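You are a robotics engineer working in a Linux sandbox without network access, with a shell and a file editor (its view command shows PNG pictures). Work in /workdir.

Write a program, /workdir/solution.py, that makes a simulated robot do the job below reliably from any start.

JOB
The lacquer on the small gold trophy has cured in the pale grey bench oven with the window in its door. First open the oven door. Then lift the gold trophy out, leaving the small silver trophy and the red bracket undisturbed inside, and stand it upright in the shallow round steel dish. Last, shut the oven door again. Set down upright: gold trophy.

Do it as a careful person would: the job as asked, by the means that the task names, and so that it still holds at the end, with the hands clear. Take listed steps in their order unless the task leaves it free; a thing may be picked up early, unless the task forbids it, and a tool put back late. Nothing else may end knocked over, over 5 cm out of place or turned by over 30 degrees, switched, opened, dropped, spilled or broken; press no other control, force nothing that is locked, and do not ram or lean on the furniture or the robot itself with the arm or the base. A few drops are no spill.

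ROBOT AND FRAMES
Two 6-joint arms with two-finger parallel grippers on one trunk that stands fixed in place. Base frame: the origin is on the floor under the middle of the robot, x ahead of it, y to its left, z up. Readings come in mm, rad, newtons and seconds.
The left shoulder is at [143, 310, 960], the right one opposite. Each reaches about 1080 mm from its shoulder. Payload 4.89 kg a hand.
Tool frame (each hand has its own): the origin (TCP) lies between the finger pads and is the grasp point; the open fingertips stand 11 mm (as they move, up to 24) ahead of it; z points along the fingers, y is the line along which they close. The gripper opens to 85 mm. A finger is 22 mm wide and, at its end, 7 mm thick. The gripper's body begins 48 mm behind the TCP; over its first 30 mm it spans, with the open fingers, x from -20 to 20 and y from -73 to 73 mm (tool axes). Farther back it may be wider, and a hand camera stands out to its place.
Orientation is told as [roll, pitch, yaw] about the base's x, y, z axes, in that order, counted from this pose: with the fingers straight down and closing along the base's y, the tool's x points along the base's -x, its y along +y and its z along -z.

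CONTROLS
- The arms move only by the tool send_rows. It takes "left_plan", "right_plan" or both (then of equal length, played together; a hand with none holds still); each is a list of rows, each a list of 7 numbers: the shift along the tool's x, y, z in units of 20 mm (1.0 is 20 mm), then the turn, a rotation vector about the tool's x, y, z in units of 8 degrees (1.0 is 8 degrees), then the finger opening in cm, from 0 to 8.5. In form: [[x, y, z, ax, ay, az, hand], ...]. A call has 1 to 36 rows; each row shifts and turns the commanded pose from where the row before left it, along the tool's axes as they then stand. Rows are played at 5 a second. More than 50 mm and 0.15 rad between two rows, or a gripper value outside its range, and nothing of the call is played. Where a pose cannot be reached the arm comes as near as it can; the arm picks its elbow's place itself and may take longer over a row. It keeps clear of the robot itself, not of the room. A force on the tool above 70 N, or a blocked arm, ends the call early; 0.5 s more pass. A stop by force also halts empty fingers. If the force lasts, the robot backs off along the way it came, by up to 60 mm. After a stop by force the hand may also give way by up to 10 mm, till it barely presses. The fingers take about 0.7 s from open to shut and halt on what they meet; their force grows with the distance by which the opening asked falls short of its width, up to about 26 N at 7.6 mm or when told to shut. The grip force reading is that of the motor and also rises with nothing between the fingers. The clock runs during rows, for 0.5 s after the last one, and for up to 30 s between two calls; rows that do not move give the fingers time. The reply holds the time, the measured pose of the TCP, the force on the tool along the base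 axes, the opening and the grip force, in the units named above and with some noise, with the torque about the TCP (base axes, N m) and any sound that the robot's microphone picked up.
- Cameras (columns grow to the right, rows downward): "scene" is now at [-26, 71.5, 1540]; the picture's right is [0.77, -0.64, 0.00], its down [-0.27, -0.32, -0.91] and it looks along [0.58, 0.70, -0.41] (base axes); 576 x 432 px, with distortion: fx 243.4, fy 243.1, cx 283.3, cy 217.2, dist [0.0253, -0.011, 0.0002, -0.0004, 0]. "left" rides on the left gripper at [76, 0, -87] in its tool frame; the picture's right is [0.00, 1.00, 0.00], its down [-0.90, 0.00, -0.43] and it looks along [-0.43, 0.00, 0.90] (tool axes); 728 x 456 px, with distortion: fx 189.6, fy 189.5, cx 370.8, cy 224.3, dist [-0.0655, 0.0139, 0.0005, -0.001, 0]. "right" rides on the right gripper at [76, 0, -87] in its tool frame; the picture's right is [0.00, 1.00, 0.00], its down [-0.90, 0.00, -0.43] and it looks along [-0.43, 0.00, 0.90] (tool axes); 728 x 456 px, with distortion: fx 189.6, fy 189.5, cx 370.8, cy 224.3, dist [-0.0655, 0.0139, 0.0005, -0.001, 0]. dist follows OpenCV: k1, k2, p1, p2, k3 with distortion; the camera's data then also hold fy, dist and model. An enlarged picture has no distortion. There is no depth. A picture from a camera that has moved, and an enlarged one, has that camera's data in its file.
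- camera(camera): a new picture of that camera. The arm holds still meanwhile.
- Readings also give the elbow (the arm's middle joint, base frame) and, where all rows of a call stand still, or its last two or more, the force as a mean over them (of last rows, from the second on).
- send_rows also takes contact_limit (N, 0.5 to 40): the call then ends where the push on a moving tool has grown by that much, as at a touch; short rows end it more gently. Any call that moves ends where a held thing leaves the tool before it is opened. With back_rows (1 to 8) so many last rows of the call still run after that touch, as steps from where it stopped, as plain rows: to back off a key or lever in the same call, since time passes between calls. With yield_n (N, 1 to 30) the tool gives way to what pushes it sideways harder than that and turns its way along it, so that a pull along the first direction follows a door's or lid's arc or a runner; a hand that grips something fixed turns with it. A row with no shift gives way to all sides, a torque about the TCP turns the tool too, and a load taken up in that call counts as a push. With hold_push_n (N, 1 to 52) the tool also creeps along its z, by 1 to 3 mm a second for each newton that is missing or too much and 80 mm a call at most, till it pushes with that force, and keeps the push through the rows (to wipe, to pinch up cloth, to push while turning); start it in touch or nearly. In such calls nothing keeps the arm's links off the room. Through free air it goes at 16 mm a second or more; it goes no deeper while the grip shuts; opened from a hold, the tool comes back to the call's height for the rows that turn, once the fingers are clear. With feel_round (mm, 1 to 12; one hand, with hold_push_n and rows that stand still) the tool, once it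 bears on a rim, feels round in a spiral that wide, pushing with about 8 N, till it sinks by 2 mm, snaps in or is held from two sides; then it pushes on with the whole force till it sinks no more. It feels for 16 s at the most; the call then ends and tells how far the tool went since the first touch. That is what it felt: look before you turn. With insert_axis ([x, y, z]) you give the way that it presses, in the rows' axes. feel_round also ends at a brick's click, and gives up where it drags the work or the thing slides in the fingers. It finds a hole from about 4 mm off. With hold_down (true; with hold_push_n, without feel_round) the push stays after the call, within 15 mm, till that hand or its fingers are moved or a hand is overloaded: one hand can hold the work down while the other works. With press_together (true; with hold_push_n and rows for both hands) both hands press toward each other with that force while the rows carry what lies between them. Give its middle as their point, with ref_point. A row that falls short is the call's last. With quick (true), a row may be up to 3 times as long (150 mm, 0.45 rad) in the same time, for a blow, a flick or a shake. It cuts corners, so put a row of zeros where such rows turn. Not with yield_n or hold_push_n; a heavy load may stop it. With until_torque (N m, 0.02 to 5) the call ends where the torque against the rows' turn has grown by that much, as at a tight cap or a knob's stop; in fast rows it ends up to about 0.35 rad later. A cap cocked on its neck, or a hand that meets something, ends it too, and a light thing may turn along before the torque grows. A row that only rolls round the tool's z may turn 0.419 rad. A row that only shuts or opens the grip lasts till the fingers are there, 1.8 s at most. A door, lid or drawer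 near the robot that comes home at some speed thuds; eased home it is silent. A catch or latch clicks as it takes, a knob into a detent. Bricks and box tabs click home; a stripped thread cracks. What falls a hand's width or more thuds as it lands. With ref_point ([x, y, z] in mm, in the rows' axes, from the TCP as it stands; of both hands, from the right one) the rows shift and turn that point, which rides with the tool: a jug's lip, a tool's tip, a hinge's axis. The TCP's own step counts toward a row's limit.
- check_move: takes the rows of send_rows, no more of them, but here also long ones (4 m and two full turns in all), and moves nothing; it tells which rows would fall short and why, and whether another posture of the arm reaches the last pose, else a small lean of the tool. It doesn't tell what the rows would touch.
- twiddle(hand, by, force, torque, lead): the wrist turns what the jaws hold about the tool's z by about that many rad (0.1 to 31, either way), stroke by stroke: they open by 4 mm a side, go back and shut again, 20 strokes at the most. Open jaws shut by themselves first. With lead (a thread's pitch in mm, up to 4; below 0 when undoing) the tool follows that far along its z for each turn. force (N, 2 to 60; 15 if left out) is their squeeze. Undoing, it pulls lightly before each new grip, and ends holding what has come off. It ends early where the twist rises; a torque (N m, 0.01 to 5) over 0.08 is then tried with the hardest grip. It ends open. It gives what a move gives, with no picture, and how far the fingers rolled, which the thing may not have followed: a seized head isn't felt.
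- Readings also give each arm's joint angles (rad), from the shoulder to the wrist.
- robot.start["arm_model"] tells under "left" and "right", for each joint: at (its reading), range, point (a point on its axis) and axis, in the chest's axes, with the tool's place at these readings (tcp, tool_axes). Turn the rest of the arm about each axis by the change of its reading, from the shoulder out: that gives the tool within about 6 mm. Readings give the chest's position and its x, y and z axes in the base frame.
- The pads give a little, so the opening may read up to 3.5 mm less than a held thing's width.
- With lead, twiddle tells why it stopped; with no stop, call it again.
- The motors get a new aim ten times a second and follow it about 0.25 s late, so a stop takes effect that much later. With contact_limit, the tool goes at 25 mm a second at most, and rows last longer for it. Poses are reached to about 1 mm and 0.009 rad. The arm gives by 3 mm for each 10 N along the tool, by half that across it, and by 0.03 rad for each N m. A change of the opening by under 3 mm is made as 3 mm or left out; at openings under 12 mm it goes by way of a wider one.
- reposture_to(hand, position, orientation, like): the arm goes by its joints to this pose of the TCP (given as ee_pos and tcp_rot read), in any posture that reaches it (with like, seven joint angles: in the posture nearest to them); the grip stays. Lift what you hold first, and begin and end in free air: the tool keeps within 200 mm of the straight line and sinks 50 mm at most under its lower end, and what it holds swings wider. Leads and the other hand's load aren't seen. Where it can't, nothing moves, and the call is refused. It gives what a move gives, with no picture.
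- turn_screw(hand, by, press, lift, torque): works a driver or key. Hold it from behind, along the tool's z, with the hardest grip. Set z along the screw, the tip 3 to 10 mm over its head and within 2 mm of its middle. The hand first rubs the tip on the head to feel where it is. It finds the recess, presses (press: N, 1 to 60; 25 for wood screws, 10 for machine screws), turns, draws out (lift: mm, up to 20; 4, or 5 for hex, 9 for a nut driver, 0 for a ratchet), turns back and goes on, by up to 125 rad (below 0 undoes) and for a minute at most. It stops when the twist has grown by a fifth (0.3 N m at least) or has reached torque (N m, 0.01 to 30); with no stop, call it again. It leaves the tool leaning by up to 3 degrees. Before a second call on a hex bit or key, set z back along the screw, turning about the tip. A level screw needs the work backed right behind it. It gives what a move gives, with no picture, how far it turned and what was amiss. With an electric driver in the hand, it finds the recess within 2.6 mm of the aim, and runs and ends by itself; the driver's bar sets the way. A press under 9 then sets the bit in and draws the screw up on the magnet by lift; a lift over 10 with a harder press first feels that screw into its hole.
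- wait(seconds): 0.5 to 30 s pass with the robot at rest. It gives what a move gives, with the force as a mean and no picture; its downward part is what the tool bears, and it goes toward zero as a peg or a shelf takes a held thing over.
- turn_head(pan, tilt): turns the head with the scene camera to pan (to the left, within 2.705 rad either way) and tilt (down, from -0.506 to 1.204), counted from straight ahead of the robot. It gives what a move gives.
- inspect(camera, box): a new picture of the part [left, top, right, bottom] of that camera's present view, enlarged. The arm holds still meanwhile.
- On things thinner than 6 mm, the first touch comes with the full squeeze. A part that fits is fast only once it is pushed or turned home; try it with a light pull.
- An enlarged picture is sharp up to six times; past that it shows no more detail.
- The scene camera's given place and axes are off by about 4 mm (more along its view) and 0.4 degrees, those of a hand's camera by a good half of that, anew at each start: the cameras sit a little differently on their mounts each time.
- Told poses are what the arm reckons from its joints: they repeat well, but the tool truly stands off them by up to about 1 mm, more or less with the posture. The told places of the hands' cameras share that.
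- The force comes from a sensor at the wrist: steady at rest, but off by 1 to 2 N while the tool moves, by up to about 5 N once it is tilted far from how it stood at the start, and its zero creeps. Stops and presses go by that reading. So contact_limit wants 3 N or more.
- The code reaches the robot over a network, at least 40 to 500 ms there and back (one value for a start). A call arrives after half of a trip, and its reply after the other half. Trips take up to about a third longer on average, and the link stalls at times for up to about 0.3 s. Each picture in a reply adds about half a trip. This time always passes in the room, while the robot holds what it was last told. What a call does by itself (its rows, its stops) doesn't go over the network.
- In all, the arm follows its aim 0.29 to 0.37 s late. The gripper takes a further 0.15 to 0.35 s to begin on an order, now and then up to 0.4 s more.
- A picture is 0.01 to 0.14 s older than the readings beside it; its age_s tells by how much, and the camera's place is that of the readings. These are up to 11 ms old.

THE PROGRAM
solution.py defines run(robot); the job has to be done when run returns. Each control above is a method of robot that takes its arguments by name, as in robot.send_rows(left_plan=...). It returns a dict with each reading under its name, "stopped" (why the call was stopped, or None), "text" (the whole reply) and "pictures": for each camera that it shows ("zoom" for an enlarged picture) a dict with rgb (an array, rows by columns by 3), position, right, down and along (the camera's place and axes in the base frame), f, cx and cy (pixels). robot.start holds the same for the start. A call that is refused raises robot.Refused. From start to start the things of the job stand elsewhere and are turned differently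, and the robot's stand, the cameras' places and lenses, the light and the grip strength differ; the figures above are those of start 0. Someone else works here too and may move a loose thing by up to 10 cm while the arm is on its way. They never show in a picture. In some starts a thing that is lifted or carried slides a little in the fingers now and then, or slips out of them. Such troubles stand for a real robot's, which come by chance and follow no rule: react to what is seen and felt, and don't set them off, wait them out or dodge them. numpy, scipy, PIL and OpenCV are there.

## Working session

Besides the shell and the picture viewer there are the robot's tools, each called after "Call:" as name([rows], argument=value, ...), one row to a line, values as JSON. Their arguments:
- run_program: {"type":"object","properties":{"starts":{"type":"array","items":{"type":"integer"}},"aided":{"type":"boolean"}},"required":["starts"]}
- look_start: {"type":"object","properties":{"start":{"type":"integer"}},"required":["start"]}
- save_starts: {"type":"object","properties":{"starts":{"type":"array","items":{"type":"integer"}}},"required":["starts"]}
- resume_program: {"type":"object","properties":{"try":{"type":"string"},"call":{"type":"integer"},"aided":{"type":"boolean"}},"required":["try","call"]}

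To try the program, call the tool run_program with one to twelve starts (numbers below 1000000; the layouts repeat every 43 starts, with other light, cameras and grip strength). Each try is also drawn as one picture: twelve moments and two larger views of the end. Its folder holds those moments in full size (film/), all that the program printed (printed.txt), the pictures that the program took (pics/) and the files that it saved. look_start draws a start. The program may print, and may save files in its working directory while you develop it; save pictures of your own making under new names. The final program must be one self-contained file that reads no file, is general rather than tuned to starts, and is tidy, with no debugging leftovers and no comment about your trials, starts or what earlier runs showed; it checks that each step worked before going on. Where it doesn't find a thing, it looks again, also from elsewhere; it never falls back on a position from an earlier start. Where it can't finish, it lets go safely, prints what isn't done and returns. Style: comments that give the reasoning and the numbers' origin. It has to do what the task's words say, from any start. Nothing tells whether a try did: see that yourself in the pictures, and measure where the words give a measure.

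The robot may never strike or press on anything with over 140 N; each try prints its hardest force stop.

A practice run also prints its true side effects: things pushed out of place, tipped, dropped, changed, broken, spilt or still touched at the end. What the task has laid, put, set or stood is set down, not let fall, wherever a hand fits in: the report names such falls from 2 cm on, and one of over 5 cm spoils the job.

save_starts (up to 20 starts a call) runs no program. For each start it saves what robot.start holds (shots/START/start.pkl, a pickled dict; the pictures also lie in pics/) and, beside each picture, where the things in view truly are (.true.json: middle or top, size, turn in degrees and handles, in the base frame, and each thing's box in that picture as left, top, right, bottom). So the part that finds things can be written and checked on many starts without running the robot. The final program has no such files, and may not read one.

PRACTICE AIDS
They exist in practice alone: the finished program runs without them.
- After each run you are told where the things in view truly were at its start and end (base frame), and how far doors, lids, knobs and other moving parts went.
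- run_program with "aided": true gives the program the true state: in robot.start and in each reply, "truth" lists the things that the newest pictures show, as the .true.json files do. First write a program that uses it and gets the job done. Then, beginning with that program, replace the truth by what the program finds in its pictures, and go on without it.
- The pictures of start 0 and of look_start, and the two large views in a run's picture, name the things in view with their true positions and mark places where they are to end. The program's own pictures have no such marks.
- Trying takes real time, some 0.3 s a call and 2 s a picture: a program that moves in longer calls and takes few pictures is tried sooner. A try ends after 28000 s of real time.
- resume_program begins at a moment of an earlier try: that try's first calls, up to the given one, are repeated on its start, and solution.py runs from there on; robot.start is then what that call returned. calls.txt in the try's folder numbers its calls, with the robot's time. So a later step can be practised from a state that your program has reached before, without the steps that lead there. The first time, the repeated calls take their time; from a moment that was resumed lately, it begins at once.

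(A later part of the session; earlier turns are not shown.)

Call:
run_program(starts=[8,15,18,29,14,26], aided=true)

```text
start 8: the program ran to its end; ended at 239 s after 75 calls; force stops 0; side effects: none; picture: runs/038_start8/film.png
truly, at the start (base frame, mm): curing oven door middle [765.0, 29.0, 1074.0], turned to 0.0 degrees (shut 0.0, open 110.0); trophy middle [829.0, 157.0, 1048.0], turned -167.0 degrees; steel parts dish middle [768.0, -465.0, 913.0], turned 158.0 degrees; trophy middle [834.0, 69.0, 1048.0], turned -89.0 degrees; powdered bracket middle [938.0, 38.0, 1018.0], turned 131.0 degrees
truly, at the end (base frame, mm): curing oven door middle [765.0, 29.0, 1074.0], turned to 0.0 degrees (shut 0.0, open 110.0); trophy middle [765.0, -465.0, 956.0], turned 140.0 degrees; steel parts dish middle [768.0, -465.0, 913.0], turned 158.0 degrees; trophy middle [834.0, 69.0, 1048.0], turned -89.0 degrees; powdered bracket middle [938.0, 38.0, 1018.0], turned 131.0 degrees; curing oven heat dial middle [768.0, -225.0, 1100.0], turned to 0.0 degrees (shut 0.0, open 90.0)
truly, parts that move: curing oven door turns from 0 (shut) to 110 (open) degrees: 0 at the start, 0 to 109.2 on the way, 0 at the end; curing oven heat dial turns from 0 (shut) to 90 (open) degrees: 0 at the start, 0 to 0 on the way, 0 at the end; curing oven start button slides from 0 (shut) to 5 (open) mm: -0 at the start, -0 to -0 on the way, -0 at the end; curing oven stop button slides from 0 (shut) to 5 (open) mm: -0 at the start, -0 to -0 on the way, -0 at the end; curing oven fan turns from 0 (shut) to 360 (open) degrees: 0 at the start, 0 to 0 on the way, 0 at the end; paint shaker start button slides from 0 (shut) to 5 (open) mm: -0 at the start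, -0 to -0 on the way, -0 at the end; paint shaker stop button slides from 0 (shut) to 5 (open) mm: -0 at the start, -0 to -0 on the way, -0 at the end; shaker clamp turns from 0 (shut) to 100 (open) degrees: -0 at the start, -0 to -0 on the way, -0 at the end
Done: the gold trophy stands in the dish and the oven is shut.

start 15: the program ran to its end; ended at 552 s after 190 calls; force stops 0; side effects: none; picture: runs/038_start15/film.png
truly, at the start (base frame, mm): curing oven door middle [765.0, -21.0, 1074.0], turned to 0.0 degrees (shut 0.0, open 110.0); trophy middle [1006.0, 89.0, 1048.0], turned -70.0 degrees; steel parts dish middle [715.0, -335.0, 913.0], turned 113.0 degrees; trophy middle [856.0, -85.0, 1048.0], turned 153.0 degrees; powdered bracket middle [975.0, -121.0, 1018.0], turned 135.0 degrees; curing oven heat dial middle [768.0, -275.0, 1100.0], turned to 0.0 degrees (shut 0.0, open 90.0); tarnished bolt middle [660.0, 398.0, 910.0], turned -90.0 degrees; tarnished bolt middle [710.0, 398.0, 910.0], turned -90.0 degrees; tarnished bolt middle [760.0, 398.0, 910.0], turned -90.0 degrees
truly, at the end (base frame, mm): curing oven door middle [765.0, -21.0, 1074.0], turned to -0.0 degrees (shut 0.0, open 110.0); trophy middle [713.0, -335.0, 956.0], turned -91.0 degrees; steel parts dish middle [715.0, -335.0, 913.0], turned 113.0 degrees; trophy middle [856.0, -85.0, 1048.0], turned 153.0 degrees; powdered bracket middle [975.0, -121.0, 1018.0], turned 135.0 degrees; curing oven heat dial middle [768.0, -275.0, 1100.0], turned to 0.0 degrees (shut 0.0, open 90.0)
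truly, parts that move: curing oven door turns from 0 (shut) to 110 (open) degrees: 0 at the start, 0 to 109 on the way, -0 at the end; curing oven heat dial turns from 0 (shut) to 90 (open) degrees: 0 at the start, 0 to 0 on the way, 0 at the end; curing oven start button slides from 0 (shut) to 5 (open) mm: -0 at the start, -0 to -0 on the way, -0 at the end; curing oven stop button slides from 0 (shut) to 5 (open) mm: -0 at the start, -0 to -0 on the way, -0 at the end; curing oven fan turns from 0 (shut) to 360 (open) degrees: 0 at the start, 0 to 0 on the way, 0 at the end; axle nuts drawer slides from 0 (shut) to 115 (open) mm: 0 at the start, 0 to 0 on the way, 0 at the end; wing nuts drawer slides from 0 (shut) to 115 (open) mm: 0 at the start, 0 to 0 on the way, 0 at the end; lock nuts drawer slides from 0 (shut) to 115 (open) mm: 0 at the start, 0 to 0 on the way, 0 at the end
Looking again: the gold trophy slipped out of the fingers.
Done: the gold trophy stands in the dish and the oven is shut.

start 18: the program ran to its end; ended at 324 s after 96 calls; force stops 0; side effects: none; picture: runs/038_start18/film.png
truly, at the start (base frame, mm): curing oven door middle [815.0, -71.0, 1074.0], turned to 0.0 degrees (shut 0.0, open 110.0); trophy middle [922.0, -192.0, 1048.0], turned 149.0 degrees; steel parts dish middle [717.0, -355.0, 913.0], turned 118.0 degrees; trophy middle [884.0, -11.0, 1048.0], turned 57.0 degrees; powdered bracket middle [989.0, -72.0, 1018.0], turned -93.0 degrees; curing oven heat dial middle [818.0, -325.0, 1100.0], turned to 0.0 degrees (shut 0.0, open 90.0); curing oven stop button middle [821.0, -350.0, 960.0], slid to -0.0 (shut 0.0, open 5.0); curing oven start button middle [821.0, -300.0, 960.0], slid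 to -0.0 (shut 0.0, open 5.0)
truly, at the end (base frame, mm): curing oven door middle [815.0, -71.0, 1074.0], turned to -0.0 degrees (shut 0.0, open 110.0); trophy middle [715.0, -354.0, 956.0], turned 164.0 degrees; steel parts dish middle [717.0, -355.0, 913.0], turned 118.0 degrees; trophy middle [884.0, -11.0, 1048.0], turned 57.0 degrees; powdered bracket middle [989.0, -72.0, 1018.0], turned -93.0 degrees
truly, parts that move: curing oven door turns from 0 (shut) to 110 (open) degrees: 0 at the start, 0 to 109 on the way, -0 at the end; curing oven heat dial turns from 0 (shut) to 90 (open) degrees: 0 at the start, 0 to 0 on the way, 0 at the end; curing oven stop button slides from 0 (shut) to 5 (open) mm: -0 at the start, -0 to -0 on the way, -0 at the end; curing oven start button slides from 0 (shut) to 5 (open) mm: -0 at the start, -0 to -0 on the way, -0 at the end; curing oven fan turns from 0 (shut) to 360 (open) degrees: 0 at the start, 0 to 0 on the way, 0 at the end; dome nuts drawer slides from 0 (shut) to 115 (open) mm: 0 at the start, 0 to 0 on the way, 0 at the end; paint shaker start button slides from 0 (shut) to 5 (open) mm: -0 at the start, -0 to -0 on the way, -0 at the end; paint shaker stop button slides from 0 (shut) to 5 (open) mm: -0 at the start, -0 to -0 on the way, -0 at the end
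Done: the gold trophy stands in the dish and the oven is shut.

start 29: the program ran to its end; ended at 410 s after 130 calls; force stops 0; side effects: none; picture: runs/038_start29/film.png
truly, at the start (base frame, mm): curing oven door middle [815.0, 30.0, 1074.0], turned to 0.0 degrees (shut 0.0, open 110.0); trophy middle [991.0, 114.0, 1048.0], turned 12.0 degrees; steel parts dish middle [730.0, -410.0, 913.0], turned 148.0 degrees; trophy middle [974.0, -45.0, 1048.0], turned 175.0 degrees; powdered bracket middle [892.0, 103.0, 1018.0], turned 175.0 degrees
truly, at the end (base frame, mm): curing oven door middle [815.0, 30.0, 1074.0], turned to 0.0 degrees (shut 0.0, open 110.0); trophy middle [727.0, -410.0, 956.0], turned -49.0 degrees; steel parts dish middle [730.0, -410.0, 913.0], turned 148.0 degrees; trophy middle [974.0, -45.0, 1048.0], turned 175.0 degrees; powdered bracket middle [892.0, 103.0, 1018.0], turned 175.0 degrees
truly, parts that move: curing oven door turns from 0 (shut) to 110 (open) degrees: 0 at the start, 0 to 108.9 on the way, 0 at the end; curing oven heat dial turns from 0 (shut) to 90 (open) degrees: 0 at the start, 0 to 0 on the way, 0 at the end; curing oven start button slides from 0 (shut) to 5 (open) mm: -0 at the start, -0 to -0 on the way, -0 at the end; curing oven stop button slides from 0 (shut) to 5 (open) mm: -0 at the start, -0 to -0 on the way, -0 at the end; curing oven fan turns from 0 (shut) to 360 (open) degrees: 0 at the start, 0 to 0 on the way, 0 at the end; wing nuts drawer slides from 0 (shut) to 115 (open) mm: 0 at the start, 0 to 0 on the way, 0 at the end; axle nuts drawer slides from 0 (shut) to 115 (open) mm: 0 at the start, 0 to 0 on the way, 0 at the end; lock nuts drawer slides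 from 0 (shut) to 115 (open) mm: 0 at the start, 0 to 0 on the way, 0 at the end
Done: the gold trophy stands in the dish and the oven is shut.

start 14: the program ran to its end; ended at 240 s after 82 calls; force stops 0; side effects: none; picture: runs/038_start14/film.png
truly, at the start (base frame, mm): curing oven door middle [765.0, 79.0, 1074.0], turned to 0.0 degrees (shut 0.0, open 110.0); trophy middle [957.0, 122.0, 1048.0], turned -1.0 degrees; steel parts dish middle [831.0, -326.0, 913.0], turned 63.0 degrees; trophy middle [897.0, -30.0, 1048.0], turned -143.0 degrees; powdered bracket middle [875.0, 108.0, 1018.0], turned 76.0 degrees; curing oven heat dial middle [768.0, -175.0, 1100.0], turned to 0.0 degrees (shut 0.0, open 90.0); curing oven stop button middle [771.0, -200.0, 960.0], slid to -0.0 (shut 0.0, open 5.0); curing oven start button middle [771.0, -150.0, 960.0], slid to -0.0 (shut 0.0, open 5.0)
truly, at the end (base frame, mm): curing oven door middle [765.0, 79.0, 1074.0], turned to 0.0 degrees (shut 0.0, open 110.0); trophy middle [835.0, -319.0, 956.0], turned 53.0 degrees; steel parts dish middle [831.0, -326.0, 913.0], turned 63.0 degrees; trophy middle [897.0, -30.0, 1048.0], turned -143.0 degrees; powdered bracket middle [875.0, 108.0, 1018.0], turned 76.0 degrees; curing oven heat dial middle [768.0, -175.0, 1100.0], turned to 0.0 degrees (shut 0.0, open 90.0)
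truly, parts that move: curing oven door turns from 0 (shut) to 110 (open) degrees: 0 at the start, 0 to 109 on the way, 0 at the end; curing oven heat dial turns from 0 (shut) to 90 (open) degrees: 0 at the start, 0 to 0 on the way, 0 at the end; curing oven stop button slides from 0 (shut) to 5 (open) mm: -0 at the start, -0 to -0 on the way, -0 at the end; curing oven start button slides from 0 (shut) to 5 (open) mm: -0 at the start, -0 to -0 on the way, -0 at the end; curing oven fan turns from 0 (shut) to 360 (open) degrees: 0 at the start, 0 to 0 on the way, 0 at the end; wing nuts drawer slides from 0 (shut) to 115 (open) mm: 0 at the start, 0 to 0 on the way, 0 at the end; axle nuts drawer slides from 0 (shut) to 115 (open) mm: 0 at the start, 0 to 0 on the way, 0 at the end; dome nuts drawer slides from 0 (shut) to 115 (open) mm: 0 at the start, 0 to 0 on the way, 0 at the end
Done: the gold trophy stands in the dish and the oven is shut.

start 26: the program ran to its end; ended at 203 s after 57 calls; force stops 0; side effects: none; picture: runs/038_start26/film.png
truly, at the start (base frame, mm): curing oven door middle [951.0, -60.0, 1074.0], turned to 0.0 degrees (shut 0.0, open 110.0); trophy middle [1143.0, -80.0, 1048.0], turned -45.0 degrees; steel parts dish middle [719.0, -411.0, 913.0], turned 105.0 degrees; powdered bracket middle [1083.0, -230.0, 1018.0], turned 10.0 degrees
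truly, at the end (base frame, mm): curing oven door middle [951.0, -60.0, 1074.0], turned to 0.0 degrees (shut 0.0, open 110.0); trophy middle [1143.0, -80.0, 1048.0], turned -45.0 degrees; steel parts dish middle [719.0, -411.0, 913.0], turned 105.0 degrees; powdered bracket middle [1083.0, -230.0, 1018.0], turned 10.0 degrees; curing oven heat dial middle [773.0, -243.0, 1100.0], turned to 0.0 degrees (shut 0.0, open 90.0)
truly, parts that move: curing oven door turns from 0 (shut) to 110 (open) degrees: 0 at the start, 0 to 101.6 on the way, 0 at the end; curing oven heat dial turns from 0 (shut) to 90 (open) degrees: 0 at the start, 0 to 0 on the way, 0 at the end; curing oven start button slides from 0 (shut) to 5 (open) mm: -0 at the start, -0 to -0 on the way, -0 at the end; curing oven stop button slides from 0 (shut) to 5 (open) mm: -0 at the start, -0 to -0 on the way, -0 at the end; curing oven fan turns from 0 (shut) to 360 (open) degrees: 0 at the start, 0 to 0 on the way, 0 at the end
NOT DONE: opening the door and moving the trophy, because no hand can reach the gold trophy without disturbing something.
```

```bash
cd /workdir; ls; ls dev dev/src; wc -l dev/src/*; cat dev/build.py; cat dev/src/6_job.py
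```

```text
__pycache__
dev
pics
runs
shots
solution.py
start0
dev:
a.txt
aided.py
b.txt
build.py
cam.py
chaos_drop.py
chaos_move.py
common.py
data.py
fits.pkl
g1.py
g10.py
g11.py
g12.py
g13.py
g14.py
g15.py
g2.py
g3.py
g4.py
g5.py
g6.py
g7.py
g8.py
g9.py
h1.py
h10.py
h11.py
h12.py
h13.py
h2.py
h3.py
h4.py
h5.py
h6.py
h7.py
h8.py
h9.py
keep_solution.py
kin.py
layouts.json
layouts.py
lg.sh
lib0.py
logged.py
m1.py
m2.py
m3.py
model0.py
mont.py
mounts.pkl
nd.py
off.py
ortho.py
ov.py
p1.py
p2.py
p3.py
p4.py
sheet.py
sheet0.png
sheet1.png
sheet2.png
sol.py
src
src_old
study1.py
t1.py
t10.py
t11.py
t2.py
t3.py
t4.py
t5.py
t6.py
t7.py
t8.py
t9.py
tab.py
v.png
vis.py
vz.py
x1.py
x10.py
x11.py
x2.py
x3.py
x4.py
x5.py
x6.py
x7.py
x8.py
x9.py

dev/src:
1_kin.py
2_room.py
3_plan.py
4_sight.py
5_body.py
6_job.py
   194 dev/src/1_kin.py
   240 dev/src/2_room.py
   483 dev/src/3_plan.py
   534 dev/src/4_sight.py
   252 dev/src/5_body.py
   389 dev/src/6_job.py
  2092 total
import glob,sys
src=''.join(open(f).read() for f in sorted(glob.glob('/workdir/dev/src/*.py')))
open('/workdir/dev/sol.py','w').write(src)
if len(sys.argv)>1:
    extra=''.join(open('/workdir/dev/'+f).read() for f in sys.argv[1:] if f!='final')
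    open('/workdir/solution.py','w').write(src+extra)


# ---------------------------------------------------------------------------
# The job
# ---------------------------------------------------------------------------

WIDE_OPEN = DOOR_STOP - np.radians(1)
AT_CATCH = 0.08  # the door's angle within which its catch pulls

# What to enlarge, in the oven's frame; the fingers in the tool's.
OVEN_FRONT = box_corners((-10, -530, -10), (30, 20, 350))
OVEN_INSIDE = box_corners((45, -335, 85), (280, -25, 215))
DOOR_SWEEP = box_corners((-380, -380, 0), (30, 150, 340))
FINGERS = box_corners((-15, -60, -55), (15, 60, 15))

# Places for a hand's camera in the oven's frame, each with a roll.  Two views
# rolled against each other show how the camera truly sits on the hand.
EYES_SHUT = [((-330, -60, 330), 1.3), ((-300, -260, 300), -1.3)]
EYES_OPEN = [("left", (-200, -170, 240), 1.3), ("left", (-230, -60, 290), -1.3),
             ("right", (-200, -330, 280), 1.3), ("right", (-230, -210, 300), -1.3)]
EYES_NEARER = [("left", (-90, -80, 270), 0), ("right", (-90, -280, 270), 0), ("right", (-140, -180, 180), 0)]
BOTH_SIDES = [(-140, 120, 210), (-140, -120, 210)]  # from a thing on the bench


def round_about(point, reach):
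    return point + box_corners([-reach] * 3, [reach] * 3)


def stretch_of_bench(y, half):
    """An area, and the corners of the space above it.  Behind it stand the oven and other people's things."""
    return ((BENCH_EDGE, 220), (y - half, y + half)), box_corners((BENCH_EDGE, y - half, 0), (200, y + half, 60))


class Job(Worker):
    def __init__(self, robot):
        super().__init__(robot)
        self.finger_views, self.oven_views = [], []  # all that tell about the oven's place and the cameras' mounts
        self.gold_views = []  # those that show the gold trophy where it is now
        self.confirmed = False  # a full search has found it just where the one before did

    # -- the oven ------------------------------------------------------------

    def refit_oven(self, reaches):
        return fit_oven(self.room, self.mounts, self.oven_views, self.finger_views, reaches) > 0.5

    def find_oven(self):
        for hand, arm in self.arms.items():
            position, axes = arm.measured()
            box = self.body.box_round(hand, position + FINGERS @ axes.T)
            self.finger_views.append((self.enlarge(hand, box), position, axes))
        for pan in (None, 0.0, 0.8, -0.8):
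            if pan is not None:
                self.body.turn_head(pan, 0.5)
            self.room.origin, self.room.yaw = np.zeros(3), 0.0
            whole = [0, 0, *self.body.cameras["scene"].size.tolist()]
            place = spot_oven(self.behind_arms(self.enlarge("scene", whole)))
            if place is not None:
                self.room.origin, self.room.yaw = place[:3], place[3]
                self.oven_views = [self.look("scene", OVEN_FRONT)]
                if self.refit_oven((20, 12, 7, 5)):
                    return
        raise Trouble("the oven was not found")

    def study_oven(self):
        """Measure the oven closely, with the hand that is to open it."""
        hand = self.best_swing(WIDE_OPEN).posture.hand
        for eye, roll in EYES_SHUT:
            seeing = self.move_eye([hand, OTHER[hand]], eye, (20, -255, 170), roll)
            if seeing:
                self.oven_views.append(self.look(seeing, OVEN_FRONT))
        if not self.refit_oven((14, 9, 6, 4)):
            raise Trouble("the close views do not show the oven where the head saw it")

    # -- the door ------------------------------------------------------------

    def best_swing(self, goal):
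        options = swings(self.at_home(), goal)
        if not options:
            raise Trouble("the door's handle is out of reach")
        return options[0]

    def swing_door(self, swing):
        """Take the handle, swing the door as planned, let go, and look how it stands."""
        arm = self.take(swing.posture)
        arm.grip(HANDLE_OPENING)
        self.go(arm, swing.poses[0])
        if 6 < arm.grip(0) < 14:  # the bar is 10 mm thick
            clicks = self.body.clicks
            path = respace(swing.poses, np.interp(swing.angles, [0.03, 0.15], [2.5, 20]))
            caught = self.room.handle_angle(path[1:, :3]) < AT_CATCH
            # The catch takes up to 40 N; elsewhere the door runs freely unless something is in its way.
            arrived = all(arm.follow(poses, None if at_catch else 30) for poses, at_catch in stretches(path, caught))
            if arrived and swing.angles[-1] == 0 and self.body.clicks == clicks:
                push = np.r_[turn_z(self.room.yaw) @ (14, 0, 0), 0, 0, 0]  # the arm gives by 3 mm for each 10 N
                arm.follow(straight(path[-1], path[-1] + push, 1)[1:], contact_limit=40)
                arm.follow(path[-1:])
            self.room.door = max(self.room.handle_angle(arm.measured()[0]), 0.0)
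        arm.grip(HANDLE_OPENING)
        self.park(arm)
        self.look_at_door()

    def look_at_door(self):
        """The hand knows best where it left the door, unless the head sees that it did not stay there."""
        box = self.body.box_round("scene", self.room.to_base(DOOR_SWEEP))
        seen = spot_door(self.behind_arms(self.enlarge("scene", box)))
        if seen is not None and abs(seen - self.room.door) > 0.025:
            self.room.door = seen

    def open_door(self):
        for _ in range(3):
            swing = self.best_swing(WIDE_OPEN)
            if swing.angles[-1] - self.room.door < 0.15:
                break
            self.swing_door(swing)
            if self.room.door > WIDE_OPEN - 0.15:
                break
        if self.room.door < 0.9:
            raise Trouble("the door did not open far enough")

    def shut_door(self):
        gold = self.room.gold
        if gold is not None and not gold.on_shelf and in_sweep(gold.middle, self.room.door):
            raise Trouble("the gold trophy is in the door's way")
        for _ in range(4):
            if self.room.door < 0.012:  # from 0.02 on the catch draws it home
                return
            self.swing_door(self.best_swing(0.0))
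        raise Trouble("the door did not shut")

    # -- finding the loose things ----------------------------------------------

    def survey(self):
        """Find the things on the shelf.  False if the gold trophy is not among them."""
        views = []
        for eyes in (EYES_OPEN, EYES_NEARER):
            for hand, eye, roll in eyes:
                if self.move_eye([hand], eye, (120, -200, 160), roll):
                    self.oven_views.append(self.look(hand, OVEN_FRONT))
                    views.append(self.look(hand, OVEN_INSIDE))
            self.park_both()
            views.append(self.look("scene", OVEN_FRONT))
            self.oven_views.append(views[-1])
            self.refit_oven((9, 6, 4))
            gold, silver, bracket = spot_shelf(views, self.room)
            if all(thing is not None for thing in (gold, silver, bracket)):
                break
        if silver is None or bracket is None:
            raise Trouble("the silver trophy or the bracket cannot be seen, so the hand could not keep clear of it")
        self.room.silver, self.room.bracket = silver, bracket
        if gold is not None:
            self.room.gold, self.gold_views = gold, hidden_by(silver, views)
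        return gold is not None

    def search_bench(self, y):
        """Look for the gold trophy on the bench round y, roughly and then closely.  False if it is not there."""
        area, corners = stretch_of_bench(y, 200)
        views = self.look_round(corners, [(-170, 110, 300), (-170, -110, 300)])
        guess, plainness = spot_gold(views, replace(self.room, gold=None, dish=None), area, 0)
        if plainness < FAINT:
            return False
        self.room.gold = guess
        views += self.look_round(round_about(guess.middle, 80), BOTH_SIDES)
        gold, plainness = fit_trophy(views, guess, (15, 15, 25), 0.6)  # it may lean on something
        if gold.axis[2] > 0.97:
            gold, plainness = fit_trophy(views, Trophy(gold.foot), (5, 5, 3), 0)
        self.room.gold, self.gold_views = gold, views
        return plainness > PLAIN

    def find_gold(self):
        """Find the gold trophy anew, beginning where it was last."""
        last = self.room.gold
        searches = [self.survey] + [partial(self.search_bench, y) for y in (-180, -520, -860)]
        if last is not None and not last.on_shelf:
            searches.insert(0, partial(self.search_bench, last.middle[1]))
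        if not any(search() for search in searches):
            self.room.gold = None
            raise Trouble("the gold trophy is neither in the oven nor on the bench")

    def find_dish(self):
        for offsets in ([], [(-200, 0, 380)]):
            for y in (-600, 0, -1150):  # beside the oven, before it, and farther along
                area, corners = stretch_of_bench(y, 330)
                dish = spot_dish(hidden_by(self.room.gold, self.look_round(corners, offsets)), area)
                if dish is not None:
                    self.room.dish = dish
                    return
        raise Trouble("the steel dish was not found")

    def follow_dish(self, views, trophy):
        """Note the dish's place anew if these views show it; someone may have moved it by up to 100 mm."""
        dish = spot_dish(hidden_by(trophy, views), self.room.dish[:2, None] + (-125, 125))
        if dish is not None:
            self.room.dish = dish
        return dish is not None

    # -- moving the trophy -------------------------------------------------------

    def check_others(self, arm):
        """Before the hand enters the oven: are the things that it is to pass still where they were?"""
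        silver, bracket = self.room.silver, self.room.bracket
        views = hidden_by(self.room.gold, [self.look(arm.hand, OVEN_INSIDE)])
        moved = is_gone(views, silver, golden=False) or bracket_is_gone(*hidden_by(silver, views), bracket)
        if moved and not self.confirmed:
            raise Trouble("the silver trophy or the bracket is no longer where it was")

    def check_gold(self, arm):
        """Look at the trophy from the approaching hand; better its place, or find that it was moved."""
        gold = self.room.gold
        views = hidden_by(self.room.silver, [self.look(arm.hand, round_about(gold.middle, 110))])
        scope, lean = ((1, 1, 0), 0) if gold.stands else ((1, 1, 0.3), 0.1)
        seen, plainness = fit_trophy(views, gold, 12 * np.array(scope), lean)
        if plainness > PLAIN:
            # One view tells well where across the picture it is, and less well how far.
            shift, sight = seen.middle - gold.middle, unit(gold.middle - views[0].eye)
            moved = np.linalg.norm(np.cross(shift, sight)) > 5 or abs(shift @ sight) > 10
        elif is_gone(views, gold):
            moved = True
        else:  # its place is hidden, but it may show somewhere else
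            seen, plainness = spot_gold(views, replace(self.room, gold=None, dish=None),
                                        gold.middle[:2, None] + (-140, 140), SHELF * gold.on_shelf)
            moved = plainness > PLAIN and np.linalg.norm(seen.middle - gold.middle) > 15
        if not moved:
            self.gold_views += views
            self.room.gold, _ = fit_trophy(self.gold_views, gold, 4 * np.array(scope), lean / 2)
        elif not self.confirmed:  # one view does not outweigh two full searches
            raise Trouble("the gold trophy is no longer where it was")

    def check_hold(self, arm, points=np.zeros((0, 3))):
        """Look how the trophy sits in the hand.  Returns the views, which also show these points."""
        points = np.r_[points, round_about(self.room.to_oven(arm.position), 90)]
        views = [self.look(camera, points) for camera in (arm.hand, "scene")]
        swing = 0.6 if self.room.gold.stands else 1.5  # one that was taken lying may come to hang
        hold, plainness = fit_hold(views, self.room, arm.taken, arm.pose(), swing)
        if plainness > PLAIN:
            arm.hold = hold
        return views

    def held(self, arm):
        """The trophy where the hand has it."""
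        (foot,), (axis,) = in_hand(arm.hold)
        position, axes = arm.measured()
        return Trophy(self.room.to_oven(position + axes @ foot), turn_z(-self.room.yaw) @ axes @ axis)

    def pick_up(self, arm, plan):
        """Go to the grasp in stages, looking again after each, and lift the trophy."""
        arm.grip(plan.grasp.opening)
        way = plan.way_in
        for distance in (230, 120, 55, 0):
            way = self.go(arm, grasp_poses(self.room, plan.grasp, self.room.gold)[0], way, distance)
            if distance == 230 and self.room.gold.on_shelf:
                self.check_others(arm)
            if distance:
                self.check_gold(arm)
        if not LEAST_GRIP < arm.grip(0) < 52:
            arm.grip(plan.grasp.opening)
            raise Trouble("the fingers did not close on the gold trophy")
        arm.taken = arm.hold = plan.grasp
        self.drive(arm, straight(arm.pose(), raised(self.now(), arm.hold, arm.pose(), self.room.gold.on_shelf), 3))
        if not self.room.gold.stands:
            self.check_hold(arm)

    def carry(self, arm, place, way):
        """Bring the trophy just above a place, looking on the way.  Returns the place, for the dish may move."""
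        to_dish = place.foot is self.room.dish
        for distance in (140, 0, 0, 0):
            aim, room = set_down_pose(self.now(), arm.hold, place)
            if room < LEAST_ROOM:
                raise Trouble("the hand cannot put the trophy there as it holds it now")
            way = self.go(arm, raised(self.now(), arm.hold, aim, place.on_shelf), way, distance)
            if to_dish or not distance:
                views = self.check_hold(arm, round_about(place.foot, 150 * to_dish))
                if to_dish and self.follow_dish(views, self.held(arm)):
                    place = Trophy(self.room.dish)
            if not distance and lengths(set_down_pose(self.now(), arm.hold, place)[0] - aim) < 15:
                break
        return place

    def lower(self, arm, end, depth):
        """Go down to a pose and on by up to depth, till something bears the trophy.  False if nothing does."""
        hanging = arm.lifting_force()
        near, deepest = end + [0, 0, 8, 0, 0, 0], end - [0, 0, depth, 0, 0, 0]
        path = np.r_[straight(arm.pose(), near, 5), straight(near, deepest, 1 + depth / 100)]
        # The force is up to 2 N off while the tool moves, so the lightest stop may be a false
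        # one.  It counts if most of the trophy's 2.3 N are off the hand; else a firmer touch tells.
        if not self.follow(arm, path[1:], contact_limit=3) and arm.lifting_force() - hanging > 1.5:
            return True
        return not self.follow(arm, path[path[:, 2] < arm.position[2]], contact_limit=5)

    def release(self, arm, stands):
        """Open the fingers as far as there is room for them."""
        held = self.held(arm)
        self.room.gold, arm.hold = Trophy(held.foot) if stands else held, None
        openings = np.arange(LET_GO_WIDTH, 85, 4)
        rooms = self.now().clearance(arm.posture, np.tile(arm.pose(), (len(openings), 1)), openings)
        arm.grip(openings[rooms.argmax()])

    def put_down(self, arm, place, way=None):
        """Carry the trophy to a place, set it down by touch, and let go."""
        for _ in range(3):
            place, way = self.carry(arm, place, way), None
            hover, end = arm.pose(), set_down_pose(self.now(), arm.hold, place)[0]
            if self.lower(arm, end, depth=16) and arm.position[2] - end[2] < 14:  # any higher, it is on the rim
                return self.release(arm, place.stands)
            self.follow(arm, straight(arm.pose(), hover, 8)[1:])
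        raise Trouble("the trophy does not come to rest where it should")

    def put_aside(self, arm):
        """Be rid of the trophy without dropping it: in a free place, or failing that right below."""
        places = [place for place in free_places(self.now()) if set_down_pose(self.now(), arm.hold, place)[1] > 4]
        for place in places[:3]:
            if arm.hold:
                with suppress(Trouble):
                    self.put_down(arm, place)
        if arm.hold:
            self.lower(arm, arm.pose() - [0, 0, 10, 0, 0, 0], depth=max(self.held(arm).foot[2], 0) + 10)
            self.release(arm, self.held(arm).axis[2] > 0.97)

    def let_go(self):
        for arm in self.arms.values():
            if arm.hold:
                self.put_aside(arm)

    def check_stood(self, arm):
        """Draw the hand back and look whether the trophy is as it was put, and where the dish is."""
        gold, home = self.room.gold, home_pose(arm.posture)
        points = round_about(gold.middle, 100)
        way = self.go(arm, home, until=np.linalg.norm(home[:3] - arm.position) - 110)
        views = [self.look(arm.hand, points)]
        self.go(arm, home, way)
        self.park(arm)
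        views.append(self.look("scene", points))
        seen, plainness = fit_trophy(views, gold, (14, 14, 5), 0.4)
        if gold.on_shelf or not gold.stands or plainness < PLAIN or seen.axis[2] < 0.985:
            self.find_gold()
        else:
            self.room.gold, self.gold_views = fit_trophy(views, Trophy(seen.foot), (5, 5, 3), 0)[0], views
        if not gold.on_shelf and not self.follow_dish(views, self.room.gold):
            self.find_dish()

    def in_dish(self):
        gold = self.room.gold
        return gold.stands and np.linalg.norm(gold.foot - self.room.dish) < DISH_FLOOR_RADIUS - 13  # with all its block

    def move_trophy(self):
        self.find_gold()
        self.find_dish()
        for _ in range(10):
            plan = plan_fetch(self.at_home())
            if plan is None:
                raise Trouble("no hand can reach the gold trophy without disturbing something")
            before = self.room.gold
            try:
                arm = self.take(plan.grasp.posture)
                self.pick_up(arm, plan)
                self.put_down(arm, plan.place, plan.way_out)
                self.check_stood(arm)
            except Trouble as trouble:
                print(f"Looking again: {trouble}.")
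                self.let_go()
                self.find_gold()
                self.find_dish()
            if self.in_dish():
                return
            self.confirmed = np.linalg.norm(self.room.gold.middle - before.middle) < 5
        raise Trouble("too many tries went wrong")

    # -- all of it -----------------------------------------------------------

    def attempt(self, aim, *steps):
        """Do steps in turn; if one fails, tell what is not done and why."""
        try:
            for step in steps:
                step()
        except Trouble as trouble:
            print(f"NOT DONE: {aim}, because {trouble}.")
            return False
        return True

    def run(self):
        if not self.attempt("the whole job", self.raise_arms, self.find_oven, self.study_oven):
            return
        moved = self.attempt("opening the door and moving the trophy", self.open_door, self.move_trophy)
        shut = self.attempt("shutting the door", self.let_go, self.shut_door)
        if self.attempt("clearing the hands", self.park_both) and moved and shut:
            print("Done: the gold trophy stands in the dish and the oven is shut.")


def run(robot):
    Job(robot).run()
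```

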